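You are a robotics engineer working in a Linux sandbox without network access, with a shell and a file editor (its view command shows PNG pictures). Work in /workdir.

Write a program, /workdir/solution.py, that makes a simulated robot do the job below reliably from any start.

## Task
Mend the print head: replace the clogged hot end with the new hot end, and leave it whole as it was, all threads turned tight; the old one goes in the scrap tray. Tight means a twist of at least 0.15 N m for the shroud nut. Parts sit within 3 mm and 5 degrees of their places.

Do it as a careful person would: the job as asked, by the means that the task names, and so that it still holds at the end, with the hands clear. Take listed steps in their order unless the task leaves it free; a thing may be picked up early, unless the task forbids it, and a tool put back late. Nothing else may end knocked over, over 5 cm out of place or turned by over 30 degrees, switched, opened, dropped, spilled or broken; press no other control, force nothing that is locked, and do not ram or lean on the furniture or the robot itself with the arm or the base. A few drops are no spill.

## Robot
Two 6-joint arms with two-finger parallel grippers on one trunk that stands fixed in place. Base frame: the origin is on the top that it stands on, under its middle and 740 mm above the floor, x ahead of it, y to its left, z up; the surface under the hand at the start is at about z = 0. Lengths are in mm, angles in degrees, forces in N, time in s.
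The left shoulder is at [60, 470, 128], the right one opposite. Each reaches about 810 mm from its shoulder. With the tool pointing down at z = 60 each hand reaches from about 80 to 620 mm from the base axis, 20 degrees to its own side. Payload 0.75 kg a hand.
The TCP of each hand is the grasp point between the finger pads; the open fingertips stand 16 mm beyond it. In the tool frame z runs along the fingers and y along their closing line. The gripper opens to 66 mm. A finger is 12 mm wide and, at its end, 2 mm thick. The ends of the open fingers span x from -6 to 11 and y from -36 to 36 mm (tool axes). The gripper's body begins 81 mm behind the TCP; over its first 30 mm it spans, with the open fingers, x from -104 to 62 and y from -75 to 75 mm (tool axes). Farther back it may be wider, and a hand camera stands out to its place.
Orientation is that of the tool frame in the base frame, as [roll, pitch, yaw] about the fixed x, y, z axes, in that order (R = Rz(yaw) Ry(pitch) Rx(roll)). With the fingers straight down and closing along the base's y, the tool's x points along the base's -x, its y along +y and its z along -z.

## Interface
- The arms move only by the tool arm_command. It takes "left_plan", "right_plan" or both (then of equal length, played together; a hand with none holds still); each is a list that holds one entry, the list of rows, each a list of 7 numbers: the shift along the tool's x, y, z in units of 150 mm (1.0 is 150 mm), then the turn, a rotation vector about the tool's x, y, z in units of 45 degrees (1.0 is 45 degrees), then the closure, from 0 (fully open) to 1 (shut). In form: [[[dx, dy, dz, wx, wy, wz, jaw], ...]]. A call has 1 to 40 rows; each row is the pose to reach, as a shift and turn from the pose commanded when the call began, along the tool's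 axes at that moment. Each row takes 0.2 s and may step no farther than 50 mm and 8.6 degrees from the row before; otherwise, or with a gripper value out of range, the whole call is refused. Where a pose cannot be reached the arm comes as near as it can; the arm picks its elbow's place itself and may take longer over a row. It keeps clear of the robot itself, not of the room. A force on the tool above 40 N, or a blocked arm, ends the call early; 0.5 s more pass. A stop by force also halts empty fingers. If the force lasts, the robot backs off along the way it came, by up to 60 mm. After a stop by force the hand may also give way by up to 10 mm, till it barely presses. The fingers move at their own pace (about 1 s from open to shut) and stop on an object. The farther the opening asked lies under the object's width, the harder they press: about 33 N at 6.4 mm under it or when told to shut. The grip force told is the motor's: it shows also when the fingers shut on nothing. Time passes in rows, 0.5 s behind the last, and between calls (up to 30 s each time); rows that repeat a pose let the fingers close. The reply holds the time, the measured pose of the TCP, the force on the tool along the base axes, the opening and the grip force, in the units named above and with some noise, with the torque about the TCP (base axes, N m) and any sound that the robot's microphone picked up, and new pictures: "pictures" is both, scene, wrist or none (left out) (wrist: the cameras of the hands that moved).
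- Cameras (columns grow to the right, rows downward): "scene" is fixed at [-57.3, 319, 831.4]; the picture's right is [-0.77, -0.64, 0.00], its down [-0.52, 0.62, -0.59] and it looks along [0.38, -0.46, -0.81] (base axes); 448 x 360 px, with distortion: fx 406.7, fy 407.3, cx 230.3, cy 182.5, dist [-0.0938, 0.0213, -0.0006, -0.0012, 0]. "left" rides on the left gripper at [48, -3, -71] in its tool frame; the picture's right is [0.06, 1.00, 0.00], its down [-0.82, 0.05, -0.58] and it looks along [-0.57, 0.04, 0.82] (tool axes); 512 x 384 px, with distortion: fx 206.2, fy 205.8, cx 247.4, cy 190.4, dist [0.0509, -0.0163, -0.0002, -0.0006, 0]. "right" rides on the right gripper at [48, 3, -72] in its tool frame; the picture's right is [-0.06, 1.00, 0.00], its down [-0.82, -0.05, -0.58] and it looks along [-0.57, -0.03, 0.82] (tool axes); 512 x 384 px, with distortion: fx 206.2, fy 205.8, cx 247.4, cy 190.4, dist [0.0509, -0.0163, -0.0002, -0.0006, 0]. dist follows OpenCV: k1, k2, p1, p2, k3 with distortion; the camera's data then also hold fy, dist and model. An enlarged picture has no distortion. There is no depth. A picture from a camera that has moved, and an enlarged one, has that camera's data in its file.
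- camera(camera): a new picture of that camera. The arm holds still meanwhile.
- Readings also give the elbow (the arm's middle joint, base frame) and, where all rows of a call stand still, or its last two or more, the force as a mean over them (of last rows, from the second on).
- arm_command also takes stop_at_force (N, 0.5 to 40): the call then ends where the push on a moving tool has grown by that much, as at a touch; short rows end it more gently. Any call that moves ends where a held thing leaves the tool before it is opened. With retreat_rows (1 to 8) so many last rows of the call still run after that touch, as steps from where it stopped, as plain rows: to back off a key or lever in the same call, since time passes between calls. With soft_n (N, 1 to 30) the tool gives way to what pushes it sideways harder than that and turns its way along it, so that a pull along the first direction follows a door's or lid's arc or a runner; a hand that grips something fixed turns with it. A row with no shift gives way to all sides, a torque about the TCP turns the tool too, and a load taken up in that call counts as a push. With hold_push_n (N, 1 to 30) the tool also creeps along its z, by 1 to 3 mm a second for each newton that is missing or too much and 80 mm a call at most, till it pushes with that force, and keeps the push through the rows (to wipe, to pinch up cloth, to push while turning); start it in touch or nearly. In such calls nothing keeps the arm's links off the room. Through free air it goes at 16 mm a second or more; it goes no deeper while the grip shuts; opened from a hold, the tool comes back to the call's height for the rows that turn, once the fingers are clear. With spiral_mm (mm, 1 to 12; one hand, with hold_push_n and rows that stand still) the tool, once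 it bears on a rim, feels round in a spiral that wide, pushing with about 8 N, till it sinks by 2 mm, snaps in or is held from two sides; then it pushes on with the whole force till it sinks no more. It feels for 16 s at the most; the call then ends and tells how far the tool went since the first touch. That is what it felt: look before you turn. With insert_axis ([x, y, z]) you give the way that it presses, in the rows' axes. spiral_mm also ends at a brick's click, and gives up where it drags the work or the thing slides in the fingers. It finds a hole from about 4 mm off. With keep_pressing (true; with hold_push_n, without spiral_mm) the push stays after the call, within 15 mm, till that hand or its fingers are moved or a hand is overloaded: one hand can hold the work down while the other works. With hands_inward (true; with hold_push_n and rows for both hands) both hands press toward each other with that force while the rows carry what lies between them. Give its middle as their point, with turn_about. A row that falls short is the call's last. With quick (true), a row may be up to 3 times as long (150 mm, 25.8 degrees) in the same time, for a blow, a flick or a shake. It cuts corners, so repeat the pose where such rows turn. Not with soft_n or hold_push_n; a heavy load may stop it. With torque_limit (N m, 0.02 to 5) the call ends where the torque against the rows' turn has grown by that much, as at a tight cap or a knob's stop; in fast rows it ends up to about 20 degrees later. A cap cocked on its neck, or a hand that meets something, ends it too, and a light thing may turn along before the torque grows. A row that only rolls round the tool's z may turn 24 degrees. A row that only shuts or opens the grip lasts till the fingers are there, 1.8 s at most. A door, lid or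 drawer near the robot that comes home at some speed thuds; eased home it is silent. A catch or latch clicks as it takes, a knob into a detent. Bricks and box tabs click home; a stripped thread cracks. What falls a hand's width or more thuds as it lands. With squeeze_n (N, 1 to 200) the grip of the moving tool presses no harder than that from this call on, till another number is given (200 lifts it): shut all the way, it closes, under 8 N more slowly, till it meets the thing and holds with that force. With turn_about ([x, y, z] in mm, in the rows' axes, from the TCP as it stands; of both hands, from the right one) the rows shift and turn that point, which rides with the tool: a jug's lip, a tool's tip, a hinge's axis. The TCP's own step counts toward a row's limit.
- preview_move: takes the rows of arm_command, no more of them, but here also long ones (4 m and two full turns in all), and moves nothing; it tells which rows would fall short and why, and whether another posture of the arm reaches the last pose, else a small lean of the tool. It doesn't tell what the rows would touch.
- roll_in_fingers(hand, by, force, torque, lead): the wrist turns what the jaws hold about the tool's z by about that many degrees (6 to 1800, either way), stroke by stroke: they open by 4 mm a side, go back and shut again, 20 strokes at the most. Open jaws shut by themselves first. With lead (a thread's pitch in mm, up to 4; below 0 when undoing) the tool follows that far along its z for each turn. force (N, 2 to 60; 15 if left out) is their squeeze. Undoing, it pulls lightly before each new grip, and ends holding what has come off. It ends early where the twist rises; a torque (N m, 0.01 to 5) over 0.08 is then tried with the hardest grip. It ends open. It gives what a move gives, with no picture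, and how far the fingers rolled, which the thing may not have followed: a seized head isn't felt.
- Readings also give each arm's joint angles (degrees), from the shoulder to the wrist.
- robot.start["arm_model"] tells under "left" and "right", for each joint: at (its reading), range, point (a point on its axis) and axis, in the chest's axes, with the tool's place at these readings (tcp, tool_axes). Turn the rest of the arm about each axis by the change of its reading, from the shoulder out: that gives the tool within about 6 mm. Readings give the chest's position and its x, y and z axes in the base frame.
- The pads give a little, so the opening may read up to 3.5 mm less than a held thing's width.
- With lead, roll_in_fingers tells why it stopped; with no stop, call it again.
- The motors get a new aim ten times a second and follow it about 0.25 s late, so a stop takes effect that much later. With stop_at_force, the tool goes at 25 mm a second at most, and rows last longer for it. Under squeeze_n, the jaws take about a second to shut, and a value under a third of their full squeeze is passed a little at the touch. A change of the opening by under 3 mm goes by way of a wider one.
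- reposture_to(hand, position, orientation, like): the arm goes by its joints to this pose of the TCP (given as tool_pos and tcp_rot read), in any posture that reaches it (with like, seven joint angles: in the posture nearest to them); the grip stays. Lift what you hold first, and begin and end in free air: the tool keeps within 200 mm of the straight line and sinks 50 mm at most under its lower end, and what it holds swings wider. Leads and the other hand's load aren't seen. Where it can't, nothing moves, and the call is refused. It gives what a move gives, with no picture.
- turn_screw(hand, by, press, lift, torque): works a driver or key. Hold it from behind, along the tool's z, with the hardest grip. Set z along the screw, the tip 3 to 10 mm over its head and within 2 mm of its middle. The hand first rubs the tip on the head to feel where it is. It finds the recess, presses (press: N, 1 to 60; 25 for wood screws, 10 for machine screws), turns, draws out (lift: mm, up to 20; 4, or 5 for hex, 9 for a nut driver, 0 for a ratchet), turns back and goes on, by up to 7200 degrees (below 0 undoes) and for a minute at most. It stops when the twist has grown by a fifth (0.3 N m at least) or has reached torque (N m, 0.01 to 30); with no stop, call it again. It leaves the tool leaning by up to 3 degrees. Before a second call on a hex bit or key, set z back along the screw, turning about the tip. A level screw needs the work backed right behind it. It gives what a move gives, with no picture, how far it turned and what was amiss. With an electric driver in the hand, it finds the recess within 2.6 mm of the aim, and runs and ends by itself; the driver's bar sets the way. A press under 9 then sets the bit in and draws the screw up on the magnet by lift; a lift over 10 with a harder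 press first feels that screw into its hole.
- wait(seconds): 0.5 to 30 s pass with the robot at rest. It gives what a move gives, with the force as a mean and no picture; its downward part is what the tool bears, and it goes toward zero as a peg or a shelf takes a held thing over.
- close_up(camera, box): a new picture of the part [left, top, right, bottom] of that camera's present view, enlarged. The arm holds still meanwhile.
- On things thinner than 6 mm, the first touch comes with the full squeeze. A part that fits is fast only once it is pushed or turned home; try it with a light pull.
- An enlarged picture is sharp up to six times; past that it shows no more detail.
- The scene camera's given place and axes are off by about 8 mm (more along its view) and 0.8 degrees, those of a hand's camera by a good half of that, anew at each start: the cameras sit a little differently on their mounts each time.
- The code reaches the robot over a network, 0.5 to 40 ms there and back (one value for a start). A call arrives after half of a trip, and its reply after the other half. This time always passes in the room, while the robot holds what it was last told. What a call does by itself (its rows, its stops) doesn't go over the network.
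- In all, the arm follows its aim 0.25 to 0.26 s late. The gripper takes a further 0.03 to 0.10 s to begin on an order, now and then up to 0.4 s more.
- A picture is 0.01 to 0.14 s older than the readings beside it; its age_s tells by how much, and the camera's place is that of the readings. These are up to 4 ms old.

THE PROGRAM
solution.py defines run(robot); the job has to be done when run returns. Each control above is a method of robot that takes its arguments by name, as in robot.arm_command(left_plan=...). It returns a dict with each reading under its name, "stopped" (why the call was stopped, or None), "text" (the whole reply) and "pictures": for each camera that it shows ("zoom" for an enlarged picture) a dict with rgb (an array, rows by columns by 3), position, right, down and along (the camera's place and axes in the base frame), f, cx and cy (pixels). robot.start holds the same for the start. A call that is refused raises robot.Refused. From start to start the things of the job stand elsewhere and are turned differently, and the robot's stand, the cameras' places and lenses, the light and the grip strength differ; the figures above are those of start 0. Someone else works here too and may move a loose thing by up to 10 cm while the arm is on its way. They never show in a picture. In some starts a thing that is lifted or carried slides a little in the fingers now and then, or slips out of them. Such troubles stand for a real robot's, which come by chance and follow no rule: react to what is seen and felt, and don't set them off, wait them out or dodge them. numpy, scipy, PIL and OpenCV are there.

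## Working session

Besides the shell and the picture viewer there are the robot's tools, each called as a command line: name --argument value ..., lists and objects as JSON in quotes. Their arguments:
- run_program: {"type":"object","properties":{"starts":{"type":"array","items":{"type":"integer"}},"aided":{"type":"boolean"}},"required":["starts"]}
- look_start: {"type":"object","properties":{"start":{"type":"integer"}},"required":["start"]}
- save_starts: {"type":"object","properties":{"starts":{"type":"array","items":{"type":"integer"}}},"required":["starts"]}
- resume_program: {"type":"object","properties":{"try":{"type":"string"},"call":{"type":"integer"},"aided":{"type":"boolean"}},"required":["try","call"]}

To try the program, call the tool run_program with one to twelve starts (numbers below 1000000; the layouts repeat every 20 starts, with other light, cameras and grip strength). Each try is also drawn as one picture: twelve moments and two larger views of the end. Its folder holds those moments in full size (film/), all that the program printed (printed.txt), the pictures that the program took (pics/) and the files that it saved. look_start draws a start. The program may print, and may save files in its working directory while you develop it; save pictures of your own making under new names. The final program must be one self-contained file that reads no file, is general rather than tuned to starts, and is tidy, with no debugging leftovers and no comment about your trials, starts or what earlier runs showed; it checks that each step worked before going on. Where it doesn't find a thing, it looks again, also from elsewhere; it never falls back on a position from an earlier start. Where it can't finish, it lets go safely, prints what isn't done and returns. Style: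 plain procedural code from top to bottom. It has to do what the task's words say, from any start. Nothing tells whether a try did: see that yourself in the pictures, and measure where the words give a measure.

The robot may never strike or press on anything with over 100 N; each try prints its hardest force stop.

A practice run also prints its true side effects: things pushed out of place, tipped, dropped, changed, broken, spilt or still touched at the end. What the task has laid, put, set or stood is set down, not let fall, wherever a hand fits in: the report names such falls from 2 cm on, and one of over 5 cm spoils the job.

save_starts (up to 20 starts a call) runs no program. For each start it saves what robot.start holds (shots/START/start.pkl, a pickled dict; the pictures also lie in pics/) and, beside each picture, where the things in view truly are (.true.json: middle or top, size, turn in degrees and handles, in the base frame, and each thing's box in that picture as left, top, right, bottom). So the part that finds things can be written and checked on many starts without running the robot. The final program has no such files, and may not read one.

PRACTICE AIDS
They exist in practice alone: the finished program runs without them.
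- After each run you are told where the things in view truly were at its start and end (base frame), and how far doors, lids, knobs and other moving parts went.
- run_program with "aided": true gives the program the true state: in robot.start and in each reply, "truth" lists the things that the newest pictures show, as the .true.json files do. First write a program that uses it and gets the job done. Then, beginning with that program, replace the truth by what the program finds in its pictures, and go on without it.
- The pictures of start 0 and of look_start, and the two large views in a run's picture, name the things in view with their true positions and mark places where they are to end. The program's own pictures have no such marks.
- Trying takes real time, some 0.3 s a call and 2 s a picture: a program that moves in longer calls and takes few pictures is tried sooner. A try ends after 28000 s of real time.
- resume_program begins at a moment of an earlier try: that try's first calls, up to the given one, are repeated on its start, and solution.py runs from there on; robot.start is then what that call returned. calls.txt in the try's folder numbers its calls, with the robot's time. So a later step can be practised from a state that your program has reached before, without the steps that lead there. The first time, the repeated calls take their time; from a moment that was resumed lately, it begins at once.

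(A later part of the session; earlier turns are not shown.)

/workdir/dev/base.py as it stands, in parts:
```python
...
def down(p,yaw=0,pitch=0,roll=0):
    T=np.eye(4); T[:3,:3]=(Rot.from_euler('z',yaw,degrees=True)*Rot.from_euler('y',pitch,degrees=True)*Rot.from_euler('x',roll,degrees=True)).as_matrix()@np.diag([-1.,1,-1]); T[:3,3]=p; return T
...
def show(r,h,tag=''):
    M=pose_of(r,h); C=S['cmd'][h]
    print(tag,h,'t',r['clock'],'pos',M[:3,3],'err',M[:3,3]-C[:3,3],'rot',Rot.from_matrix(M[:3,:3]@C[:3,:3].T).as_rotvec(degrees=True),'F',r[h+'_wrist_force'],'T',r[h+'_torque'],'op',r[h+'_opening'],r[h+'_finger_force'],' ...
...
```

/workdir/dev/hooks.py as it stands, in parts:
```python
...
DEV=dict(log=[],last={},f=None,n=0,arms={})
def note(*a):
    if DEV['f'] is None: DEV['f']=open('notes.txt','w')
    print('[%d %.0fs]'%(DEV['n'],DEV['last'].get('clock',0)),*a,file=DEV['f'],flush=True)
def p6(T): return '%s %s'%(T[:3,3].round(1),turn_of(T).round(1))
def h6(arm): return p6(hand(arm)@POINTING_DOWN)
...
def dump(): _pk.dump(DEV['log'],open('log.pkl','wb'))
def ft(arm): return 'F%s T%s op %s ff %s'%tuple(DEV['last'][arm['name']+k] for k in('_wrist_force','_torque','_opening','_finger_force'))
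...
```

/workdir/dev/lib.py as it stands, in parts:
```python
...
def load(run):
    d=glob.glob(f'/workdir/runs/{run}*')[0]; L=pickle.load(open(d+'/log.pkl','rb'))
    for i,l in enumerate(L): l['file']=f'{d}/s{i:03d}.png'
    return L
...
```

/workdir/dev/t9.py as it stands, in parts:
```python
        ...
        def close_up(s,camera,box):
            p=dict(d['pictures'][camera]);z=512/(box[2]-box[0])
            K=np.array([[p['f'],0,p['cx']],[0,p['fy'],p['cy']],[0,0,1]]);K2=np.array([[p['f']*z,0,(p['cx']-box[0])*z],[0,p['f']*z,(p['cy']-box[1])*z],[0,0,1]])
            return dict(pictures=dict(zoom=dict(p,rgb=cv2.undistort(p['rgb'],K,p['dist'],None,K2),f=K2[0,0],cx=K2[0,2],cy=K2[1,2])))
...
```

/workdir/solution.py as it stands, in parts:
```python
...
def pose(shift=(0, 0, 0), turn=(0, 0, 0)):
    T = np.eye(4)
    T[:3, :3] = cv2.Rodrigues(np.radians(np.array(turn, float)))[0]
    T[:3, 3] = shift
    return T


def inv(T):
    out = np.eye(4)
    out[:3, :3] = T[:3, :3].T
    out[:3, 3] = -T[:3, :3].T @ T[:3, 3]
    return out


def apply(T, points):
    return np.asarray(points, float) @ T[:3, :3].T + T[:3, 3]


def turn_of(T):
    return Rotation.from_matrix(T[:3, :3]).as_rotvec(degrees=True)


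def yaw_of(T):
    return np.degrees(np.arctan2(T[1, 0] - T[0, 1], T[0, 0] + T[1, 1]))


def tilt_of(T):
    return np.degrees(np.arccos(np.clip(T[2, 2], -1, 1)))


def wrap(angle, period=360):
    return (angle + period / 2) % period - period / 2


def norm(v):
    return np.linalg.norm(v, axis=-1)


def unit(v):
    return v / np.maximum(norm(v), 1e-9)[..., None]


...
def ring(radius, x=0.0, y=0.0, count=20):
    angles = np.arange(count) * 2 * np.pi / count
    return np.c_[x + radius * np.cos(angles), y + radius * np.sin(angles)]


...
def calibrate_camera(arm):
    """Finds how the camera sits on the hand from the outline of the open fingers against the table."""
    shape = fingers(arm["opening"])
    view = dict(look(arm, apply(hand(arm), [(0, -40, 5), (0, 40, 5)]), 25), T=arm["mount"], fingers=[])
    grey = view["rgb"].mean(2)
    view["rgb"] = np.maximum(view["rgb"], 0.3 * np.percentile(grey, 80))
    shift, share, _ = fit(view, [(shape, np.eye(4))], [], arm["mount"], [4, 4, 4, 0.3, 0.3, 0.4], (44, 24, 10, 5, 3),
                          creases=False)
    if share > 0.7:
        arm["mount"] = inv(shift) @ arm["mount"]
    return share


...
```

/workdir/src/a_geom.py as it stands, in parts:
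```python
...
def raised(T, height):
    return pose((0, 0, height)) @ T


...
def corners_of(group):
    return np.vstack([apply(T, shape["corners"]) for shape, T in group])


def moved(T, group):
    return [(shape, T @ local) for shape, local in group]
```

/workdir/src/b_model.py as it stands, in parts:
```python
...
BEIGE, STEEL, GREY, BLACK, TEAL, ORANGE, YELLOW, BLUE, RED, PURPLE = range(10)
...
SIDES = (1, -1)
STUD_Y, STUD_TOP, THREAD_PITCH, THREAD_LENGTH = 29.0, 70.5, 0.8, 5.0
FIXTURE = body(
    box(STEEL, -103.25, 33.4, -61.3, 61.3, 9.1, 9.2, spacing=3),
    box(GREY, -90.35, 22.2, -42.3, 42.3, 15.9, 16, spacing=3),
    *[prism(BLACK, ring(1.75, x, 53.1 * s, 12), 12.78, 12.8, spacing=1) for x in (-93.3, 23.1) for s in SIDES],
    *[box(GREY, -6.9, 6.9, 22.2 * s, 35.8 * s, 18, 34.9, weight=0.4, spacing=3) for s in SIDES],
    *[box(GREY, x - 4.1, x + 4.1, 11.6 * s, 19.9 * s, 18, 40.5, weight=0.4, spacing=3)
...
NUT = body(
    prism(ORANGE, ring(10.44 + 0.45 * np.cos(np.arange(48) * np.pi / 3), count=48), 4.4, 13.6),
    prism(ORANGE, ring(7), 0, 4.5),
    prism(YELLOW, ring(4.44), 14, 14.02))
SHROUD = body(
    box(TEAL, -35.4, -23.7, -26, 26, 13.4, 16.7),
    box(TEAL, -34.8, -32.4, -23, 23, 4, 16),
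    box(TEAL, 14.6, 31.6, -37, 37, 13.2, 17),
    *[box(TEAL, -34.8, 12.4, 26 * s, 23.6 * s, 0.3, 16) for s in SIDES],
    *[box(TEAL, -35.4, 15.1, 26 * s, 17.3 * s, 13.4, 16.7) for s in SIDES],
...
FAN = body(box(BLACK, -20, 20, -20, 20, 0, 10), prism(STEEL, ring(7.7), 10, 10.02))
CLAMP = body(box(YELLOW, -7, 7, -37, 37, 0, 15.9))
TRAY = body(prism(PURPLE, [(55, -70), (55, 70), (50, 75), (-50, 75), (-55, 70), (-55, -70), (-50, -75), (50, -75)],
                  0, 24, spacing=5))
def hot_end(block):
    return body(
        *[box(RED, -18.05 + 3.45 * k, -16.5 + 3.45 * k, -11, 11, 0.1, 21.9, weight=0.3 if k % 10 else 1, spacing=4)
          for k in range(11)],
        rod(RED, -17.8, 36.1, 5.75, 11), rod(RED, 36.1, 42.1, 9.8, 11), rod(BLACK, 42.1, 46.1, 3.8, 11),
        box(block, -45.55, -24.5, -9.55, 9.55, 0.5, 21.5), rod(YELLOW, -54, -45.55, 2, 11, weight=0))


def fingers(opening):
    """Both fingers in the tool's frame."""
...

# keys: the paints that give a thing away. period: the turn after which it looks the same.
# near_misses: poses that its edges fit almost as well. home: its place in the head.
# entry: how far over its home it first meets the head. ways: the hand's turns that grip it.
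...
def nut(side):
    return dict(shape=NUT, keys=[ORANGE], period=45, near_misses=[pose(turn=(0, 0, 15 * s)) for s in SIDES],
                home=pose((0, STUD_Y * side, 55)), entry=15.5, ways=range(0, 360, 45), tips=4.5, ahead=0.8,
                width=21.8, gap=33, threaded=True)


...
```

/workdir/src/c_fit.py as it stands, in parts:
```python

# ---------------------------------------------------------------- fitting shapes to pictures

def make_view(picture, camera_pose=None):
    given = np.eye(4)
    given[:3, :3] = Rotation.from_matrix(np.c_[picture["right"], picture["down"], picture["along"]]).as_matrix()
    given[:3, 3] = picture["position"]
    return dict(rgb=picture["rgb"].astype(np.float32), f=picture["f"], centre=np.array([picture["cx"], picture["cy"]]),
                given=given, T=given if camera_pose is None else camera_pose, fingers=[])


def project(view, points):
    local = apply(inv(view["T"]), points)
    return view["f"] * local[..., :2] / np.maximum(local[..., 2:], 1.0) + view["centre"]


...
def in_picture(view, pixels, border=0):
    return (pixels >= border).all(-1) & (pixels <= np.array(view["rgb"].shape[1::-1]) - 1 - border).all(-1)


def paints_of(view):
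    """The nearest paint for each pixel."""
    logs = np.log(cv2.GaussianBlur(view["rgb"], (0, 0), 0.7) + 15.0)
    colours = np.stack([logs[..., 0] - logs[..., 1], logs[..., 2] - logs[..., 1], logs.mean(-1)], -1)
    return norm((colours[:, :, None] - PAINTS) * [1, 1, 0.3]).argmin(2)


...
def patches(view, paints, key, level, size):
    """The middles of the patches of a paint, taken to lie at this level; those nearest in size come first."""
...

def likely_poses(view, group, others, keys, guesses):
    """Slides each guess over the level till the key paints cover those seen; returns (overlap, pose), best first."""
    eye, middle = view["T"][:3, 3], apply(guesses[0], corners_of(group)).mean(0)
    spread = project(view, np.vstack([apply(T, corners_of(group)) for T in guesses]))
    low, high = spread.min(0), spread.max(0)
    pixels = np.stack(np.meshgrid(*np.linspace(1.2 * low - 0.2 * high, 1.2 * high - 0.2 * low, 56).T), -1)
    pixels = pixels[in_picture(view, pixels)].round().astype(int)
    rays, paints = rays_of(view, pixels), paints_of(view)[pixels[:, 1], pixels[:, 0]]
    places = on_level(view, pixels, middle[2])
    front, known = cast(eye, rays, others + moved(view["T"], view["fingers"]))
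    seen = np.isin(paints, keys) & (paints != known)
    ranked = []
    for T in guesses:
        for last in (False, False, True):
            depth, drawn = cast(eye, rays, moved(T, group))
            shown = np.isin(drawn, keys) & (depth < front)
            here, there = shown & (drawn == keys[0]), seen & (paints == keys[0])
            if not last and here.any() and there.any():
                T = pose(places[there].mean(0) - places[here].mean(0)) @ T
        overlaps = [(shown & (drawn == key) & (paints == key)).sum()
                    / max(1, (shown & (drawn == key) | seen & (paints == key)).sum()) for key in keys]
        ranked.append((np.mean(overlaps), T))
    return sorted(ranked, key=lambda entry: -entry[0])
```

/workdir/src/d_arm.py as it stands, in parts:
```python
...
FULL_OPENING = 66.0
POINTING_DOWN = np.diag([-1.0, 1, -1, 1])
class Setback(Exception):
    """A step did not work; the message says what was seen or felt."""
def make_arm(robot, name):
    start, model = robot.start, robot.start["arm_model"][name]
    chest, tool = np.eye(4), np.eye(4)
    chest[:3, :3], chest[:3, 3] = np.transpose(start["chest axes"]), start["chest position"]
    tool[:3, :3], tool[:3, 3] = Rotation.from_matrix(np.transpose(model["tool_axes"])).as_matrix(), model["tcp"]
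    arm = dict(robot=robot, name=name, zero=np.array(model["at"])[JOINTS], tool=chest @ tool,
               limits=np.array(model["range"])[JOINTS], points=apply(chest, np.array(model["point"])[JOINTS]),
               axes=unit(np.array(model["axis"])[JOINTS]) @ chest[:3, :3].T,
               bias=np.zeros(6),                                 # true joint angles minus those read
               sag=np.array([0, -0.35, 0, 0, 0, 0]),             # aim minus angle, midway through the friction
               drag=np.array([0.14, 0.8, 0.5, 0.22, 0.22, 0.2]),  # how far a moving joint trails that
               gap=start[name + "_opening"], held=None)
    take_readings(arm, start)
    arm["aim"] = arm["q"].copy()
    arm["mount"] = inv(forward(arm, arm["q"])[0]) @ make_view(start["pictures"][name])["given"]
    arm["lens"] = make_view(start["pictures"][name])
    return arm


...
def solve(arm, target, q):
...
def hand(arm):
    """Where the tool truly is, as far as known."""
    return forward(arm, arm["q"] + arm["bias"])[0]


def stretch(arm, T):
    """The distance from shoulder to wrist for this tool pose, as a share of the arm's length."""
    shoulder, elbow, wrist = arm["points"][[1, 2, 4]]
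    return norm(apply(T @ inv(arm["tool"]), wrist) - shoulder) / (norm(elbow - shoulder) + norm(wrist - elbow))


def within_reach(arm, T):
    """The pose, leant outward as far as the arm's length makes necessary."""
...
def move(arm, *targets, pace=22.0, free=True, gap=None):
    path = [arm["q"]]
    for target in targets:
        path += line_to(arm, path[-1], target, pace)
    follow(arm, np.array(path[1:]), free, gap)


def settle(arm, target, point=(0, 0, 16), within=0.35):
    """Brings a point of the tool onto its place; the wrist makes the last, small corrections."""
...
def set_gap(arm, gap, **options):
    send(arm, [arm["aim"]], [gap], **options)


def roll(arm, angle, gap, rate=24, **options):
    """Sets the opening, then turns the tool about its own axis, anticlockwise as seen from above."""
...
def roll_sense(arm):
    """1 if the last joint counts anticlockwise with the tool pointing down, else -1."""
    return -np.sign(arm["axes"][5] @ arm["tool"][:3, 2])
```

```bash
cd /workdir && python - <<'E'
s=open('src/c_fit.py').read()
s=s.replace("def likely_poses(view, group, others, keys, guesses):","def likely_poses(view, group, others, keys, guesses, slides=2):")
s=s.replace("for last in (False, False, True):","for slide in range(slides + 1):").replace("if not last and here.any()","if slide < slides and here.any()")
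open('src/c_fit.py','w').write(s)
s=open('src/b_model.py').read()
s=s[:s.index('# keys: the paints')]+'''# keys: the paints that give a thing away; patch: the middle and area of the first.
# period: the turn after which it looks the same; near_misses: poses that its edges fit almost as well.
# home: its place in the head; lead_in: where (x, z) it is lined up on the way there.
# ways: the hand's turns that grip it; tips, ahead: where the fingertips and the TCP then are.
# width, gap: the opening on it and round it.
def nut(side):
    return dict(shape=NUT, keys=[ORANGE], patch=((0, 0, 10), 380), period=45, threaded=True,
                near_misses=[pose(turn=(0, 0, 15 * s)) for s in SIDES],
                home=pose((0, STUD_Y * side, 55)), lead_in=[(0, 18.5)],
                ways=range(0, 360, 45), tips=4.5, ahead=0.8, width=21.8, gap=33)


def end(block):
    return dict(shape=hot_end(block), keys=[RED, block], patch=((8, 0, 13), 1400), period=360,
                near_misses=[pose((3.45 * s, 0, 0)) for s in SIDES],
                home=pose((-28, 0, 18)), lead_in=[(0.8, 27), (0.6, 9)],
                ways=(180, 0), tips=8, ahead=2.5, width=22, gap=33)


THINGS = {
    "head": dict(shape=FIXTURE, keys=[TEAL, ORANGE], patch=((-23, 0, 52), 3000), period=360,
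                 near_misses=[pose((x, y, 0)) for x, y in ring(14, count=6)]),
    "tray": dict(shape=TRAY, keys=[PURPLE], patch=((0, 0, 12), 18000), period=180),
    "left nut": nut(1),
    "right nut": nut(-1),
    "shroud": dict(shape=SHROUD, keys=[TEAL], patch=((2, 0, 13), 3200), period=360,
                   near_misses=[pose((3 * s, 0, 0)) for s in SIDES],
                   home=pose((-23, 0, 38)), lead_in=[(0, 22.5)], ways=(180, 0), tips=4, ahead=3.5, width=52, gap=66),
    "fan": dict(shape=FAN, keys=[BLACK], patch=((0, 0, 6), 1600), period=90,
                home=pose((-28.1, 0, 40.9)), lead_in=[(-2.5, 14), (-0.4, 7)],
                ways=(180, 0), tips=2, ahead=3.5, width=40, gap=54),
    "clamp": dict(shape=CLAMP, keys=[YELLOW], patch=((0, 0, 9), 1300), period=180,
                  home=pose((0, 0, 35.1)), lead_in=[(0, 38.5)], ways=(-90, 90), tips=6, ahead=3.5, width=14, gap=26),
    "clogged hot end": end(BLACK),
    "new hot end": end(BLUE),
}
'''
s=s.replace("ways=range(0, 360, 45)","ways=np.arange(22.5, 360, 45)")
open('src/b_model.py','w').write(s)
s=open('src/d_arm.py').read()
s=s.replace(''', held=None)''',''')''')
s=s.replace('''    arm["lens"] = make_view(start["pictures"][name])\n''','')
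open('src/d_arm.py','w').write(s)
E
cat > src/e_see.py <<'E'


# ---------------------------------------------------------------- knowing where things are
# A thing is "on" the table, the head, the tray, a hand or, while unknown, None; "at" is its pose there.

def place_of(job, thing):
    if thing["on"] in job["arms"]:
        return hand(job["arms"][thing["on"]]) @ thing["at"]
    if thing["on"] in job["things"]:
        return job["things"][thing["on"]]["at"] @ thing["at"]
    return thing["at"]


def things_on(job, holder):
    return [thing for thing in job["things"].values() if thing["on"] == holder]


def pieces(job, thing):
    """The shapes of a thing and of all that sits on it, in its frame."""
    return [(thing["shape"], np.eye(4))] + [(part["shape"], part["at"]) for part in things_on(job, thing["name"])]


def surroundings(job, thing, view):
    """The other known shapes that the view may show."""
    group = []
    for other in job["things"].values():
        if other is not thing and other["on"] not in (None, thing["name"]):
            pixels = project(view, apply(place_of(job, other), other["shape"]["corners"]))
            if in_picture(view, np.clip(0, pixels.min(0), pixels.max(0))):
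                group.append((other["shape"], place_of(job, other)))
    return group


def look(job, camera, points=None, margin=0.0):
    """An undistorted view, enlarged to hold the points and a margin (mm) round them."""
    lens, arm = make_view(job["robot"].start["pictures"][camera]), job["arms"].get(camera)
    lens["T"] = hand(arm) @ arm["mount"] if arm else job["scene shift"] @ lens["T"]
    size = np.array(lens["rgb"].shape[1::-1], float)
    low, high = np.zeros(2), size
    if points is not None:
        pixels = project(lens, np.vstack([points + (x, y, 0) for x, y in ring(margin, count=8)]))
        low, high = np.clip(pixels.min(0), 0, size), np.clip(pixels.max(0), 0, size)
    half = size / 2 * np.clip(((high - low) / size).max(), 1 / 6, 1)
    middle = np.clip((low + high) / 2, half, size - half)
    reply = job["robot"].close_up(camera=camera, box=np.r_[middle - half, middle + half].round().tolist())
    view = make_view(reply["pictures"]["zoom"], lens["T"])
    if arm:
        view["fingers"] = [(fingers(arm["opening"]), inv(arm["mount"]))]
    return view


def calibrate_camera(job, arm):
    """Finds how the camera sits on the hand from the outline of the open fingers against the table."""
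    view = look(job, arm["name"], apply(hand(arm), [(0, -40, 5), (0, 40, 5)]), 12)
    view.update(T=arm["mount"], fingers=[], rgb=np.maximum(view["rgb"], 0.3 * np.percentile(view["rgb"].mean(2), 80)))
    shape = fingers(arm["opening"])
    for guess in [np.eye(4)] + [pose((x, y, 0)) for x, y in ring(6, count=4)]:
        shift, share, _ = fit(view, [(shape, guess)], [], arm["mount"], [4, 4, 4, 0.3, 0.3, 0.4], (44, 24, 10, 5, 3),
                              creases=False)
        if share > 0.9:
            arm["mount"] = inv(shift @ guess) @ arm["mount"]
            return True
    return False


def measure(job, view, thing, guess, slack):
    """The thing's pose near a guess, or None unless both its edges and its paints agree with the view."""
    group, others, middle = pieces(job, thing), surroundings(job, thing, view), pose(thing["patch"][0])
    best, best_share = guess, 0.0
    for miss in [np.eye(4)] + thing.get("near_misses", []):
        shift, share, _ = fit(view, moved(guess @ miss, group), others, guess @ miss @ middle, slack,
                              (44, 24, 10, 5, 3) if best_share < 0.5 else (10, 5, 3))
        if share > best_share:
            best, best_share = shift @ guess @ miss, share
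        if best_share > 0.85:
            break
        if best_share > 0.5 and not (miss - np.eye(4)).any():
            guess = best
    if thing["name"] == "head" and thing["on"]:
        overlap = 1.0
    else:
        overlap = likely_poses(view, group, others, thing["keys"], [best], slides=0)[0][0]
    return best if best_share > 0.6 and overlap > 0.5 else None


def search(job, camera, thing):
    """Looks through all that a camera shows of the table for the thing; returns its pose or None."""
    wide, (middle, area), group = look(job, camera), thing["patch"], pieces(job, thing)
    places = patches(wide, paints_of(wide), thing["keys"][0], middle[2], area)
    twins = [apply(place_of(job, other), middle) for other in job["things"].values()
             if other["on"] and other is not thing and other["patch"] == thing["patch"]]
    places = [place for place in places if -100 < place[0] < 620 and abs(place[1]) < 480
              and all(norm(project(wide, place) - project(wide, twin)) > 6 for twin in twins)]
    for place in places[:3]:
        yaws = yaw_of(thing["at"]) + wrap(np.arange(0, thing["period"], 15), thing["period"])
        guesses = [pose(place, (0, 0, yaw)) @ inv(pose(middle)) for yaw in yaws]
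        view = look(job, camera, np.vstack([corners_of(moved(T, group)) for T in guesses]), 15)
        for overlap, guess in likely_poses(view, group, surroundings(job, thing, view), thing["keys"], guesses)[:3]:
            seen = measure(job, view, thing, guess, [8, 8, 8, 3, 3, 8]) if overlap > 0.35 else None
            if seen is not None:
                return seen
    return None


def levelled(T, pivot):
    """The pose, tipped about a point till it is level, and lowered onto the table."""
    axis = np.cross(T[:3, 2], (0, 0, 1))
    T = pose(pivot, unit(axis) * tilt_of(T)) @ pose(-pivot) @ T
    return raised(T, -T[2, 3])


def sight(job, arm, thing):
    """Measures a thing on the table with a hand's camera, which also tells how that hand truly stands."""
    fixed, seen = thing["name"] == "head" and thing["sure"], None
    if thing["sure"]:
        view = look(job, arm["name"], corners_of(moved(thing["at"], pieces(job, thing))), 12)
        seen = measure(job, view, thing, thing["at"], [3, 3, 3, 1, 1, 4])
    if seen is None and not fixed:
        seen = search(job, arm["name"], thing)
    if seen is None:
        return False
    if not fixed:
        thing.update(on="table", at=levelled(seen, hand(arm)[:3, 3]), sure=True)
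    arm["bias"] = solve(arm, thing["at"] @ inv(seen) @ hand(arm), arm["q"] + arm["bias"]) - arm["q"]
    return True


def sight_head(job, arm):
    if not sight(job, arm, job["things"]["head"]):
        raise Setback("the %s camera can't make out the print head" % arm["name"])


def sight_part(job, arm, part, slack):
    """Measures how a part sits on the head, in the tray or in the hand."""
    expected = place_of(job, part)
    seen = measure(job, look(job, arm["name"], apply(expected, part["shape"]["corners"]), 12), part, expected, slack)
    if seen is not None:
        part["at"] = part["at"] @ inv(expected) @ seen
    return seen is not None
E
cat > src/f_way.py <<'E'


# ---------------------------------------------------------------- finding room

EASY_STRETCH = 0.94
TRUNK_ROOM = 175.0
HAND_OUTLINE = [(-104, 25, -95), (-104, -25, -95), (30, 75, -95), (-30, 75, -95), (30, -75, -95), (-30, -75, -95),
                (62, 0, -95)]


def facing_down(x, y, z, yaw=0.0):
    return pose((x, y, z), (0, 0, yaw)) @ POINTING_DOWN


def side_of(arm):
    return np.sign(arm["points"][0, 1])


def far_edge(job):
    """How far ahead the hands may turn freely; the leaflet stands behind the print head."""
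    head = job["things"]["head"]
    return max(TRUNK_ROOM, head["at"][0, 3] + 20) if head["on"] else np.inf


def distance_to(job, thing, points):
    """How far points lie outside the thing's footprint."""
    edges = ConvexHull(apply(place_of(job, thing), thing["shape"]["corners"])[:, :2]).equations
    return (points[..., :2] @ edges[:, :2].T + edges[:, 2]).max(-1)


def standing(job):
    return [thing for thing in job["things"].values() if thing["on"] and thing["on"] not in job["arms"]]


def strain(arm, T):
    """The arm's stretch while it handles a thing at this pose."""
    return stretch(arm, facing_down(*(T[:3, 3] + (0, 0, 40))))


def nearest_arm(job, *poses):
    return min(job["arms"].values(), key=lambda arm: max(strain(arm, T) for T in poses))


def awkwardness(job, arm, T):
    """Grows where a tool pose nears the wrist's limit, the trunk or the leaflet."""
    outline, wrist = apply(T, HAND_OUTLINE), wrap(solve(arm, within_reach(arm, T), arm["q"])[5])
    return (20 * max(0, abs(wrist) - 162) + 0.02 * abs(wrist - arm["q"][5])
            + max(0, outline[:, 0].max() - far_edge(job) - 90) + 2 * max(0, 70 - norm(outline[:, :2]).min()))


def grip_of(part, way):
    """The tool's pose in the part's frame."""
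    return facing_down(0, 0, part["tips"] + 16, way) @ pose((-part["ahead"], 0, 0))


def best_grip(job, arm, part, poses):
    grips = [grip_of(part, way) for way in part["ways"]]
    costs = [10 * (k > 0) + sum(awkwardness(job, arm, T @ grip) for T in poses) for k, grip in enumerate(grips)]
    return grips[np.argmin(costs)]


def free_spot(job, arm, part, takers):
    """A pose on the bare table for the held part, near the head and within the takers' reach."""
    grip, head = inv(part["at"]), job["things"]["head"]["at"]
    outline = np.vstack([part["shape"]["corners"], apply(grip, [(0, s * (part["gap"] / 2 + 15), 0) for s in SIDES])])
    outline = np.vstack([outline, outline / 2])
    places = [pose((x, y, 0)) for x in np.arange(100, far_edge(job) + 10, 15) for y in np.arange(-300, 301, 15)]
    costs = [norm(T[:3, 3] - apply(head, (-28, 0, 0))) + 4 * max(0, TRUNK_ROOM - norm(T[:2, 3]))
             + sum(3000 * max(0, strain(taker, T) - 0.9) for taker in takers) for T in places]
    turns = [pose(turn=(0, 0, yaw_of(place_of(job, part)) + turn)) for turn in (0, 45, -45, 90, -90)]
    spots = np.array([T @ turn for T in places for turn in turns])
    costs = np.add.outer(costs, 8 * np.arange(len(turns))).ravel()
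    points = np.array([apply(T, outline) for T in spots])
    for thing in things_on(job, "table"):
        room = distance_to(job, thing, points).min(1)
        costs += 6 * np.maximum(0, 30 - room) + 60 * np.maximum(0, 12 - room)
    return spots[min(np.argsort(costs)[:40], key=lambda k: costs[k] + awkwardness(job, arm, spots[k] @ grip))]


def travel(job, arm, target, gap=None):
    """Goes up, across and down to a tool pose, clear of the other hand and of all that stands on the table."""
    for other in job["arms"].values():
        if other is not arm and norm(hand(other)[:2, 3] - resting_pose(other)[:2, 3]) > 60:
            go_over(job, other, resting_pose(other))
    go_over(job, arm, target, gap)


def resting_pose(arm):
    return facing_down(210, 370 * side_of(arm), 200)


def go_over(job, arm, target, gap=None):
    start = hand(arm)
    stops = [start.copy(), start.copy(), target.copy(), target.copy()]
    if abs(wrap(solve(arm, within_reach(arm, target), arm["q"])[5]) - arm["q"][5]) > 30:
        for T in stops[1:3]:
            T[0, 3] = np.clip(T[0, 3], TRUNK_ROOM, far_edge(job))
    route = np.vstack([np.linspace(a[:3, 3], b[:3, 3], 30) for a, b in zip(stops, stops[1:])])
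    tops = [apply(place_of(job, thing), thing["shape"]["corners"])[:, 2].max() for thing in standing(job)
            if distance_to(job, thing, route).min() < 70]
    hanging = [apply(part["at"], part["shape"]["corners"])[:, 2].max() for part in things_on(job, arm["name"])]
    for T in stops:
        T[2, 3] = max(T[2, 3], max(tops + [10]) + max(hanging + [16]) + 16)
    move(arm, *stops, target, pace=22 if hanging else 34, gap=gap)


def lookouts(job, arm, thing):
    """Tool poses from which a hand's camera overlooks the table, those near the thing's last place first."""
    x, y = np.clip(thing["at"][0, 3], TRUNK_ROOM, far_edge(job)), thing["at"][1, 3]
    near = [facing_down(x, y, 170, yaw * side_of(arm)) for yaw in (0, -90, -180)]
    wide = [facing_down(x, 130 * side_of(arm), 290, yaw * side_of(arm))
            for x, yaw in ((200, 0), (250, 80), (250, -90), (300, -180))]
    return (near[::-1] if thing["at"][0, 3] < x - 40 else near), wide


def find(job, thing):
    """Looks for a thing on the table, from near its last place, with the scene camera and from all round."""
    def look_closely():
        arm = nearest_arm(job, thing["at"])
        return look_from(arm, lookouts(job, arm, thing)[0])

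    def look_from(arm, poses):
        for T in poses:
            travel(job, arm, T, FULL_OPENING)
            thing["sure"] = False
            if sight(job, arm, thing):
                return True
        return False

    if thing["at"][:3, 3].any() and look_closely():
        return
    for arm in job["arms"].values():
        go_over(job, arm, resting_pose(arm))
    seen = search(job, "scene", thing)
    if seen is not None:
        thing["at"] = thing["from afar"] = levelled(seen, seen[:3, 3])
        if look_closely():
            return
    for arm in job["arms"].values():
        if look_from(arm, lookouts(job, arm, thing)[1]) and look_closely():
            return
    raise Setback("the %s is nowhere to be seen" % thing["name"])
E
cat > src/g_job.py <<'E'


# ---------------------------------------------------------------- handling the parts

SQUEEZE = 20
STROKE = 315


def holds(arm, part):
    return part["width"] - 4.5 < arm["opening"] < part["width"] + 2.5


def reach_for(job, arm, part, later=()):
    """Sets the open fingers round a part, looking again on the way down. Returns the tool's pose in its frame."""
    grip = best_grip(job, arm, part, [place_of(job, part), *later])
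    travel(job, arm, raised(place_of(job, part) @ grip, 50), FULL_OPENING)
    hover = part["shape"]["corners"][:, 2].max() - part["tips"] + 10
    for step in range(5):
        before = place_of(job, part)
        if part["on"] == "head":
            sight_head(job, arm)
        if not (sight(job, arm, part) if part["on"] == "table" else sight_part(job, arm, part, [1, 1, 2, 1, 1, 8])):
            part.update(on=None if part["on"] == "table" else part["on"])
            raise Setback("the %s isn't where it was" % part["name"])
        change = inv(before) @ place_of(job, part)
        if norm(change[:3, 3]) > 20 or abs(yaw_of(change)) > 25:
            raise Setback("the %s has been moved" % part["name"])
        if step and norm(change[:3, 3]) < 2.5:
            break
        move(arm, raised(place_of(job, part) @ grip, hover), pace=10, gap=part["gap"])
    target = within_reach(arm, place_of(job, part) @ grip)
    settle(arm, raised(target, hover), within=0.8)
    move(arm, target, pace=6)
    settle(arm, target, within=0.8)
    return grip


def turn_nut(arm, way, gap, **options):
    """Rolls the wrist to the end of its stroke, anticlockwise for way 1. Returns the angle and why it stopped."""
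    before = arm["q"][5]
    stopped = roll(arm, way * STROKE / 2 - arm["aim"][5] * roll_sense(arm), gap, **options)
    return abs(arm["q"][5] - before), stopped


def centre_on_nut(job, arm, part, height):
    seat = raised(job["things"]["head"]["at"] @ part["home"], height)
    settle(arm, seat @ grip_of(part, yaw_of(inv(seat) @ hand(arm) @ POINTING_DOWN)), within=0.9)


def unscrew(job, arm, part):
    """Turns the nut till a light pull lifts it."""
    height = part["at"][2, 3] - part["home"][2, 3]
    for _ in range(12):
        turned, stopped = turn_nut(arm, 1, 0)
        height = min(THREAD_LENGTH, height + THREAD_PITCH * turned / 360)
        part["at"] = raised(part["home"], height) @ pose(turn=(0, 0, yaw_of(part["at"]) + turned))
        if stopped or not holds(arm, part):
            raise Setback("the fingers came off the %s" % part["name"])
        if height > THREAD_LENGTH - 0.8:
            before = hand(arm)
            move(arm, raised(before, 6.5), pace=3, free=False)
            if hand(arm)[2, 3] - before[2, 3] > 3.5:
                part["at"] = raised(part["at"], hand(arm)[2, 3] - before[2, 3])
                return
        turn_nut(arm, -1, part["gap"])
        centre_on_nut(job, arm, part, height)
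    raise Setback("the %s doesn't come off" % part["name"])


def look_in_hand(job, arm, part):
    if not (holds(arm, part) and sight_part(job, arm, part, [2, 2, 2, 2, 2, 4])):
        raise Setback("the %s isn't in the fingers as it was" % part["name"])


def pick_up(job, arm, part, later):
    reach_for(job, arm, part, later)
    if part.get("threaded") and part["on"] == "head":
        unscrew(job, arm, part)
    else:
        set_gap(arm, 0)
    if not holds(arm, part):
        raise Setback("the fingers missed the %s" % part["name"])
    lift = 15
    if part["on"] == "head":
        lift = part["home"][2, 3] + part["lead_in"][0][1] + 6 - part["at"][2, 3]
    part.update(at=inv(hand(arm)) @ place_of(job, part), on=arm["name"])
    target = raised(hand(arm), lift)
    move(arm, target, pace=5, free=False)
    if not holds(arm, part) or hand(arm)[2, 3] < target[2, 3] - 8:
        raise Setback("the %s didn't come along" % part["name"])


def let_go(job, arm, part, holder):
    place = place_of(job, part)
    set_gap(arm, part["gap"])
    if holder == "table":
        part.update(on=holder, at=levelled(place, place[:3, 3]), sure=True)
    else:
        part.update(on=holder, at=inv(job["things"][holder]["at"]) @ place)
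    move(arm, raised(hand(arm), 32), pace=8)


def set_down(job, arm, part, spot, holder):
    travel(job, arm, raised(spot, 30) @ inv(part["at"]))
    look_in_hand(job, arm, part)
    move(arm, raised(spot, 10) @ inv(part["at"]), pace=10)
    move(arm, raised(spot, -3) @ inv(part["at"]), pace=4, free=False)
    if place_of(job, part)[2, 3] > spot[2, 3] + 8:
        raise Setback("something lies under the %s" % part["name"])
    let_go(job, arm, part, holder)


def lay_aside(job, arm, part, takers):
    set_down(job, arm, part, free_spot(job, arm, part, takers), "table")
    if not sight(job, arm, part):
        part["on"] = None
        raise Setback("the %s doesn't lie where it was put" % part["name"])


def scrap(job, arm, part):
    tray = job["things"]["tray"]

    def spot():
        return min((tray["at"] @ pose((0, 0, 4), (0, 0, yaw)) for yaw in (90, -90)),
                   key=lambda T: awkwardness(job, arm, T @ inv(part["at"])))

    for _ in range(4):
        before = tray["at"]
        travel(job, arm, raised(spot(), 70) @ inv(part["at"]))
        if not sight(job, arm, tray):
            tray["on"] = None
            raise Setback("the tray isn't where it was")
        if norm(tray["at"][:3, 3] - before[:3, 3]) < 20:
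            break
    set_down(job, arm, part, spot(), "tray")
    if not sight_part(job, arm, part, [3, 3, 3, 1, 1, 4]):
        raise Setback("the %s doesn't lie in the tray" % part["name"])


def misfit(part):
    """How far a part on the head is from its home: sideways, upward and by turn."""
    error = inv(part["home"]) @ part["at"]
    return norm(error[:2, 3]), error[2, 3], tilt_of(error) if part.get("threaded") else norm(turn_of(error))


def mount(job, arm, part):
    """Lines the held part up over its home, lowers it there and lets go; a nut is left on its thread's start."""
    home, rest = job["things"]["head"]["at"] @ part["home"], 0
    if part.get("threaded"):
        home, rest = home @ pose(turn=(0, 0, yaw_of(inv(home) @ place_of(job, part)))), THREAD_LENGTH
        home = min((home @ pose(turn=(0, 0, turn)) for turn in (0, 60, -60)),
                   key=lambda T: awkwardness(job, arm, T @ inv(part["at"])))
    x, z = part["lead_in"][0]
    travel(job, arm, home @ pose((x, 0, z + 14)) @ inv(part["at"]))
    for x, z in [(x, z + 2)] + part["lead_in"]:
        look_in_hand(job, arm, part)
        sight_head(job, arm)
        settle(arm, home @ pose((x, 0, z)) @ inv(part["at"]), part["at"][:3, 3])
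    for z in [z - 12] * (z > 20) + [rest - 4]:
        height = place_of(job, part)[2, 3] - home[2, 3]
        move(arm, raised(hand(arm), z - height), pace=3, free=False)
        if place_of(job, part)[2, 3] - home[2, 3] > z + 6.5:
            raise Setback("the %s doesn't go in" % part["name"])
    let_go(job, arm, part, "head")
    sight_head(job, arm)
    sight_part(job, arm, part, [1, 1, 2, 2, 2, 4])
    aside, height, turn = misfit(part)
    if aside > 2.2 or height > rest + 1.5 or turn > 3.5:
        raise Setback("the %s isn't seated" % part["name"])


def bring(job, part, goal):
    """Takes a part to the table, the tray or the head, by way of the table where one arm can't do it all."""
    while part["on"] != goal:
        for thing in (job["things"].get(goal), part):
            if thing and not thing["on"]:
                find(job, thing)
        here = place_of(job, part)
        there = job["things"]["tray"]["at"] if goal == "tray" else job["things"]["head"]["at"] @ part["home"]
        arm, taker = nearest_arm(job, here, there), nearest_arm(job, there)
        if part["on"] in job["arms"]:
            arm = job["arms"][part["on"]]
        else:
            arm = arm if strain(arm, here) < EASY_STRETCH else nearest_arm(job, here)
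            pick_up(job, arm, part, [there] if goal == "head" and not part.get("threaded") else [])
        if goal == "table" or (arm is not taker and strain(arm, there) > EASY_STRETCH):
            lay_aside(job, arm, part, [arm, taker])
        elif goal == "tray":
            scrap(job, arm, part)
        else:
            mount(job, arm, part)


def back_off(job):
    """After a setback: notes what has left the fingers, frees an empty hand and lifts both clear."""
    for arm in job["arms"].values():
        for part in things_on(job, arm["name"]):
            if not holds(arm, part):
                part.update(at=place_of(job, part), on=None)
        if arm["gap"] == 0 and not things_on(job, arm["name"]):
            set_gap(arm, min(FULL_OPENING, arm["opening"] + 12))
        if hand(arm)[2, 3] < 110:
            move(arm, raised(hand(arm), 115 - hand(arm)[2, 3]), pace=8, free=False)


def persist(job, step, *arguments):
    for attempts_left in range(5, -1, -1):
        try:
            return step(job, *arguments)
        except Setback as setback:
            if not attempts_left:
                raise
            print("Trying again: %s." % setback)
            back_off(job)


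def make_job(robot):
    things = {name: dict(thing, name=name, on=None, at=np.eye(4), sure=False) for name, thing in THINGS.items()}
    return {"robot": robot, "things": things, "scene shift": np.eye(4),
            "arms": {name: make_arm(robot, name) for name in ("left", "right")}}


def survey(job):
    """Calibrates the hand cameras and finds the print head, the new hot end and the tray."""
    things, head = job["things"], job["things"]["head"]
    for arm in job["arms"].values():
        set_gap(arm, FULL_OPENING, squeeze_n=SQUEEZE)
        for yaw in (0, 40, -40):
            move(arm, resting_pose(arm) @ pose(turn=(0, 0, yaw)), pace=34)
            if calibrate_camera(job, arm):
                break
    for name in COVERS + ["clogged hot end"]:
        things[name].update(on="head", at=things[name]["home"])
    find(job, head)
    if "from afar" in head:
        job["scene shift"] = head["at"] @ inv(head["from afar"])
    for arm in sorted(job["arms"].values(), key=lambda arm: strain(arm, head["at"])):
        travel(job, arm, facing_down(*(apply(head["at"], (-70, 0, 150)) + (0, 50 * side_of(arm), 0))))
        seen = search(job, arm["name"], head)
        if seen is not None:
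            arm["bias"] = solve(arm, head["at"] @ inv(seen) @ hand(arm), arm["q"] + arm["bias"]) - arm["q"]
    find(job, things["tray"])
    find(job, things["new hot end"])


COVERS = ["right nut", "left nut", "shroud", "fan", "clamp"]
E
cat >> dev/hooks.py <<'E'
def _wrap(name,show):
    f=globals()[name]
    def g(*a,**k):
        try: r=f(*a,**k)
        except Setback as e:
            note('!!',name,e); raise
        try: note(name,show(r,*a,**k))
        except Exception as e: note(name,'?',repr(e))
        return r
    globals()[name]=g
_fit=fit
def fit(view,group,*a,**k):
    r=_fit(view,group,*a,**k);DEV.setdefault('shares',[]).append(round(float(r[1]),2));return r
_lp=likely_poses
def likely_poses(*a,**k):
    r=_lp(*a,**k);DEV.setdefault('shares',[]).append('o%.2f'%r[0][0]);return r
def _sh(): return ' '.join(map(str,DEV.pop('shares',[])))
def _me(r,job,view,thing,guess,slack):
    DEV['log'][-1].setdefault('meas',[]).append(dict(name=thing['name'],guess=guess,slack=slack,seen=r))
    d=None if r is None else inv(guess@pose(thing['patch'][0]))@r@pose(thing['patch'][0])
    return '#%d %s(%s) %s -> %s'%(len(DEV['log'])-1,thing['name'],thing['on'],_sh(),'NONE' if r is None else p6(d))
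def _state(job): return dict(things={n:{k:t[k] for k in t if k not in THINGS[n]} for n,t in job['things'].items()},arms={n:{k:v for k,v in a.items() if k!='robot'} for n,a in job['arms'].items()},rest={k:v for k,v in job.items() if k not in('robot','things','arms')})
def restore(job,st):
    for n in st['things']: job['things'][n].update(st['things'][n])
    for n in st['arms']: job['arms'][n].update(st['arms'][n])
    job.update(st['rest'])
_look=look
def look(job,camera,*a,**k):
    v=_look(job,camera,*a,**k);DEV['log'][-1].update(tag=_sys._getframe(1).f_code.co_name,T=v['T'],job=_pk.loads(_pk.dumps(_state(job))));return v
def ck(job,tag):
    note('CHECKPOINT',tag);_pk.dump((DEV['n'],_state(job)),open('ck_%03d.pkl'%DEV['n'],'wb'));dump()
_wrap('measure',_me)
_wrap('calibrate_camera',lambda r,job,arm:'%s %s %s'%(r,_sh(),p6(arm['mount'])))
_wrap('find',lambda r,job,t:'%s %s bias %s'%(t['name'],p6(t['at']),[a['bias'] for a in job['arms'].values()]))
_wrap('move',lambda r,arm,*T,**k:'%s %s err %s %s'%(arm['name'][0],h6(arm),(hand(arm)[:3,3]-T[-1][:3,3]).round(1),ft(arm) if k.get('free') is False else ''))
_wrap('settle',lambda r,arm,T,point=(0,0,16),**k:'err %s %s'%((apply(hand(arm),point)-apply(T,point)).round(1),turn_of(hand(arm)@inv(T)).round(1)))
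_wrap('roll',lambda r,arm,angle,gap,*a,**k:'%.0f q6 %.1f %s %s'%(angle,arm['q'][5],h6(arm),ft(arm)))
for _n in('pick_up','lay_aside','scrap','mount'): _wrap(_n,lambda r,job,arm,p,*a:'=== %s %s on %s %s'%(arm['name'],p['name'],p['on'],p6(p['at'] if p['on']!='head' else inv(p['home'])@p['at'])))
E
cat > dev/x6.py <<'E'
@guarded
def run(robot):
    job=make_job(robot);T=job['things']
    survey(job)
    for n,g in [(n,'table') for n in COVERS]+[('clogged hot end','tray'),('new hot end','head')]+[(n,'head') for n in COVERS[::-1]]:
        ck(job,n+' '+g);persist(job,bring,T[n],g)
    ck(job,'end')
E
cat > build.sh <<'E'
#!/bin/bash
cd /workdir; cat src/[a-y]_*.py dev/hooks.py dev/$1.py > solution.py; python -c "import ast;ast.parse(open('solution.py').read());exec(open('solution.py').read())"
E
chmod +x build.sh; ./build.sh x6
cat > dev/t17.py <<'E'
from lib import *
class R: pass
r=R();r.start=pickle.load(open('shots/0/start.pkl','rb'))
job=make_job(r);a,b=job['arms'].values()
for p in[(207,31,55),(179,60,18),(229,60,18),(307,31,55),(357,31,55),(357,-19,55),(357,10,35),(329,10,18),(257,-19,55),(229,10,18),(399,-24,0),(433,62,0),(200,-40,0)]: print(p,strain(a,pose(p)).round(3),strain(b,pose(p)).round(3))
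for arm in(a,b): print(arm['limits'],roll_sense(arm),[solve(arm,facing_down(280,30*side_of(arm),60,y),arm['q']).round(0) for y in(0,90,180,-90)],solve(arm,resting_pose(arm),arm['q']))
E
python dev/t17.py
```

```text
(207, 31, 55) 0.812 0.905
(179, 60, 18) 0.736 0.922
(229, 60, 18) 0.763 0.943
(307, 31, 55) 0.876 0.962
(357, 31, 55) 0.917 1.0
(357, -19, 55) 0.984 0.933
(357, 10, 35) 0.936 0.963
(329, 10, 18) 0.905 0.933
(257, -19, 55) 0.913 0.858
(229, 10, 18) 0.837 0.867
(399, -24, 0) 1.006 0.943
(433, 62, 0) 0.931 1.088
(200, -40, 0) 0.892 0.769
[[-175.  175.]
 [-104.   70.]
 [   2.  178.]
 [-175.  175.]
 [-105.  126.]
 [-175.  175.]] 1.0 [array([63., 31., 77.,  0., 72., 63.]), array([ 63.,  31.,  77.,   0.,  72., 153.]), array([  63.,   31.,   77.,   -0.,   72., -117.]), array([ 63.,  31.,  77.,  -0.,  72., -27.])] [ 33.67 -34.22 126.08   0.02  88.18  33.62]
[[-175.  175.]
 [-104.   70.]
 [   2.  178.]
 [-175.  175.]
 [-105.  126.]
 [-175.  175.]] -1.0 [array([63., 31., 77.,  0., 72., 63.]), array([ 63.,  31.,  77.,  -0.,  72., -27.]), array([  63.,   31.,   77.,   -0.,   72., -117.]), array([ 63.,  31.,  77.,   0.,  72., 153.])] [ 33.67 -34.23 126.07   0.03  88.19  33.62]
```

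run_program --starts '[0,5,12,18]' --aided true

```text
start 0: the program ran to its end; ended at 4 s after 3 calls; force stops 0; side effects: none; picture: runs/013_start0/film.png
truly, at the start (base frame, mm): new hot end middle [399.0, -24.0, 11.0], turned 178.0 degrees; neck clamp middle [307.0, 60.0, 43.0], turned -90.0 degrees; cooling fan middle [279.0, 60.0, 46.0], turned -90.0 degrees; fan shroud middle [282.0, 60.0, 46.0], turned -90.0 degrees; shroud nut middle [307.0, 89.0, 62.0], turned -90.0 degrees; shroud nut middle [307.0, 31.0, 62.0], turned -90.0 degrees; clogged hot end middle [275.0, 60.0, 29.0], turned -90.0 degrees; scrap top [252.0, -220.0, 4.0], turned -117.0 degrees; scrap tray middle [252.0, -220.0, 12.0], turned -117.0 degrees; leaflet middle [566.0, 5.0, 133.0], turned -94.0 degrees
truly, at the end (base frame, mm): new hot end middle [399.0, -24.0, 11.0], turned 178.0 degrees; neck clamp middle [307.0, 60.0, 43.0], turned -90.0 degrees; cooling fan middle [279.0, 60.0, 46.0], turned -90.0 degrees; fan shroud middle [282.0, 60.0, 46.0], turned -90.0 degrees; shroud nut middle [307.0, 89.0, 62.0], turned -90.0 degrees; shroud nut middle [307.0, 31.0, 62.0], turned -90.0 degrees; clogged hot end middle [275.0, 60.0, 29.0], turned -90.0 degrees; scrap top [252.0, -220.0, 4.0], turned -117.0 degrees; scrap tray middle [252.0, -220.0, 12.0], turned -117.0 degrees; leaflet middle [566.0, 5.0, 133.0], turned -94.0 degrees
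     ~~~~~~~~~~~~~^^^^^^^^^^^^^^^^^^^^^^^^^^^^^^
  File "solution.py", line 289, in visible_edges
    samples, paints, weights, outline, pixels = (a[keep] for a in (samples, paints, weights, outline, pixels))
    ^^^^^^^^^^^^^^^^^^^^^^^^^^^^^^^^^^^^^^^^^
  File "solution.py", line 289, in <genexpr>
    samples, paints, weights, outline, pixels = (a[keep] for a in (samples, paints, weights, outline, pixels))
                                                 ~^^^^^^
IndexError: boolean index did not match indexed array along axis 0; size of axis is 1 but size of corresponding boolean axis is 448

start 5: the program ran to its end; ended at 4 s after 3 calls; force stops 0; side effects: none; picture: runs/013_start5/film.png
truly, at the start (base frame, mm): new hot end middle [195.0, -86.0, 11.0], turned -82.0 degrees; neck clamp middle [207.0, 60.0, 43.0], turned -90.0 degrees; cooling fan middle [179.0, 60.0, 46.0], turned -90.0 degrees; fan shroud middle [182.0, 60.0, 46.0], turned -90.0 degrees; shroud nut middle [207.0, 89.0, 62.0], turned -90.0 degrees; shroud nut middle [207.0, 31.0, 62.0], turned -90.0 degrees; clogged hot end middle [175.0, 60.0, 29.0], turned -90.0 degrees; scrap top [30.0, -167.0, 4.0], turned 147.0 degrees; leaflet middle [400.0, 5.0, 133.0], turned -94.0 degrees; scrap tray middle [30.0, -167.0, 12.0], turned 147.0 degrees
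truly, at the end (base frame, mm): new hot end middle [195.0, -86.0, 11.0], turned -82.0 degrees; neck clamp middle [207.0, 60.0, 43.0], turned -90.0 degrees; cooling fan middle [179.0, 60.0, 46.0], turned -90.0 degrees; fan shroud middle [182.0, 60.0, 46.0], turned -90.0 degrees; shroud nut middle [207.0, 89.0, 62.0], turned -90.0 degrees; shroud nut middle [207.0, 31.0, 62.0], turned -90.0 degrees; clogged hot end middle [175.0, 60.0, 29.0], turned -90.0 degrees; scrap top [30.0, -167.0, 4.0], turned 147.0 degrees; leaflet middle [400.0, 5.0, 133.0], turned -94.0 degrees; scrap tray middle [30.0, -167.0, 12.0], turned 147.0 degrees
     ~~~~~~~~~~~~~^^^^^^^^^^^^^^^^^^^^^^^^^^^^^^
  File "solution.py", line 289, in visible_edges
    samples, paints, weights, outline, pixels = (a[keep] for a in (samples, paints, weights, outline, pixels))
    ^^^^^^^^^^^^^^^^^^^^^^^^^^^^^^^^^^^^^^^^^
  File "solution.py", line 289, in <genexpr>
    samples, paints, weights, outline, pixels = (a[keep] for a in (samples, paints, weights, outline, pixels))
                                                 ~^^^^^^
IndexError: boolean index did not match indexed array along axis 0; size of axis is 1 but size of corresponding boolean axis is 448

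start 12: the program ran to its end; ended at 4 s after 3 calls; force stops 0; side effects: none; picture: runs/013_start12/film.png
truly, at the start (base frame, mm): new hot end middle [289.0, -122.0, 11.0], turned 87.0 degrees; neck clamp middle [357.0, 10.0, 43.0], turned -90.0 degrees; cooling fan middle [329.0, 10.0, 46.0], turned -90.0 degrees; fan shroud middle [332.0, 10.0, 46.0], turned -90.0 degrees; shroud nut middle [357.0, 39.0, 62.0], turned -90.0 degrees; shroud nut middle [357.0, -19.0, 62.0], turned -90.0 degrees; clogged hot end middle [325.0, 10.0, 29.0], turned -90.0 degrees; scrap top [352.0, -297.0, 4.0], turned -91.0 degrees; scrap tray middle [352.0, -297.0, 12.0], turned -91.0 degrees; leaflet middle [576.0, 39.0, 133.0], turned -101.0 degrees
truly, at the end (base frame, mm): new hot end middle [289.0, -122.0, 11.0], turned 87.0 degrees; neck clamp middle [357.0, 10.0, 43.0], turned -90.0 degrees; cooling fan middle [329.0, 10.0, 46.0], turned -90.0 degrees; fan shroud middle [332.0, 10.0, 46.0], turned -90.0 degrees; shroud nut middle [357.0, 39.0, 62.0], turned -90.0 degrees; shroud nut middle [357.0, -19.0, 62.0], turned -90.0 degrees; clogged hot end middle [325.0, 10.0, 29.0], turned -90.0 degrees; scrap top [352.0, -297.0, 4.0], turned -91.0 degrees; scrap tray middle [352.0, -297.0, 12.0], turned -91.0 degrees; leaflet middle [576.0, 39.0, 133.0], turned -101.0 degrees
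     ~~~~~~~~~~~~~^^^^^^^^^^^^^^^^^^^^^^^^^^^^^^
  File "solution.py", line 289, in visible_edges
    samples, paints, weights, outline, pixels = (a[keep] for a in (samples, paints, weights, outline, pixels))
    ^^^^^^^^^^^^^^^^^^^^^^^^^^^^^^^^^^^^^^^^^
  File "solution.py", line 289, in <genexpr>
    samples, paints, weights, outline, pixels = (a[keep] for a in (samples, paints, weights, outline, pixels))
                                                 ~^^^^^^
IndexError: boolean index did not match indexed array along axis 0; size of axis is 1 but size of corresponding boolean axis is 448

start 18: the program ran to its end; ended at 4 s after 3 calls; force stops 0; side effects: none; picture: runs/013_start18/film.png
truly, at the start (base frame, mm): new hot end middle [48.0, -104.0, 11.0], turned 173.0 degrees; neck clamp middle [257.0, 10.0, 43.0], turned -90.0 degrees; cooling fan middle [229.0, 10.0, 46.0], turned -90.0 degrees; fan shroud middle [232.0, 10.0, 46.0], turned -90.0 degrees; shroud nut middle [257.0, 39.0, 62.0], turned -90.0 degrees; shroud nut middle [257.0, -19.0, 62.0], turned -90.0 degrees; clogged hot end middle [225.0, 10.0, 29.0], turned -90.0 degrees; scrap top [310.0, -160.0, 4.0], turned -33.0 degrees; scrap tray middle [310.0, -160.0, 12.0], turned -33.0 degrees; leaflet middle [547.0, 0.0, 133.0], turned -90.0 degrees
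truly, at the end (base frame, mm): new hot end middle [48.0, -104.0, 11.0], turned 173.0 degrees; neck clamp middle [257.0, 10.0, 43.0], turned -90.0 degrees; cooling fan middle [229.0, 10.0, 46.0], turned -90.0 degrees; fan shroud middle [232.0, 10.0, 46.0], turned -90.0 degrees; shroud nut middle [257.0, 39.0, 62.0], turned -90.0 degrees; shroud nut middle [257.0, -19.0, 62.0], turned -90.0 degrees; clogged hot end middle [225.0, 10.0, 29.0], turned -90.0 degrees; scrap top [310.0, -160.0, 4.0], turned -33.0 degrees; scrap tray middle [310.0, -160.0, 12.0], turned -33.0 degrees; leaflet middle [547.0, 0.0, 133.0], turned -90.0 degrees
     ~~~~~~~~~~~~~^^^^^^^^^^^^^^^^^^^^^^^^^^^^^^
  File "solution.py", line 289, in visible_edges
    samples, paints, weights, outline, pixels = (a[keep] for a in (samples, paints, weights, outline, pixels))
    ^^^^^^^^^^^^^^^^^^^^^^^^^^^^^^^^^^^^^^^^^
  File "solution.py", line 289, in <genexpr>
    samples, paints, weights, outline, pixels = (a[keep] for a in (samples, paints, weights, outline, pixels))
                                                 ~^^^^^^
IndexError: boolean index did not match indexed array along axis 0; size of axis is 1 but size of corresponding boolean axis is 448
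```

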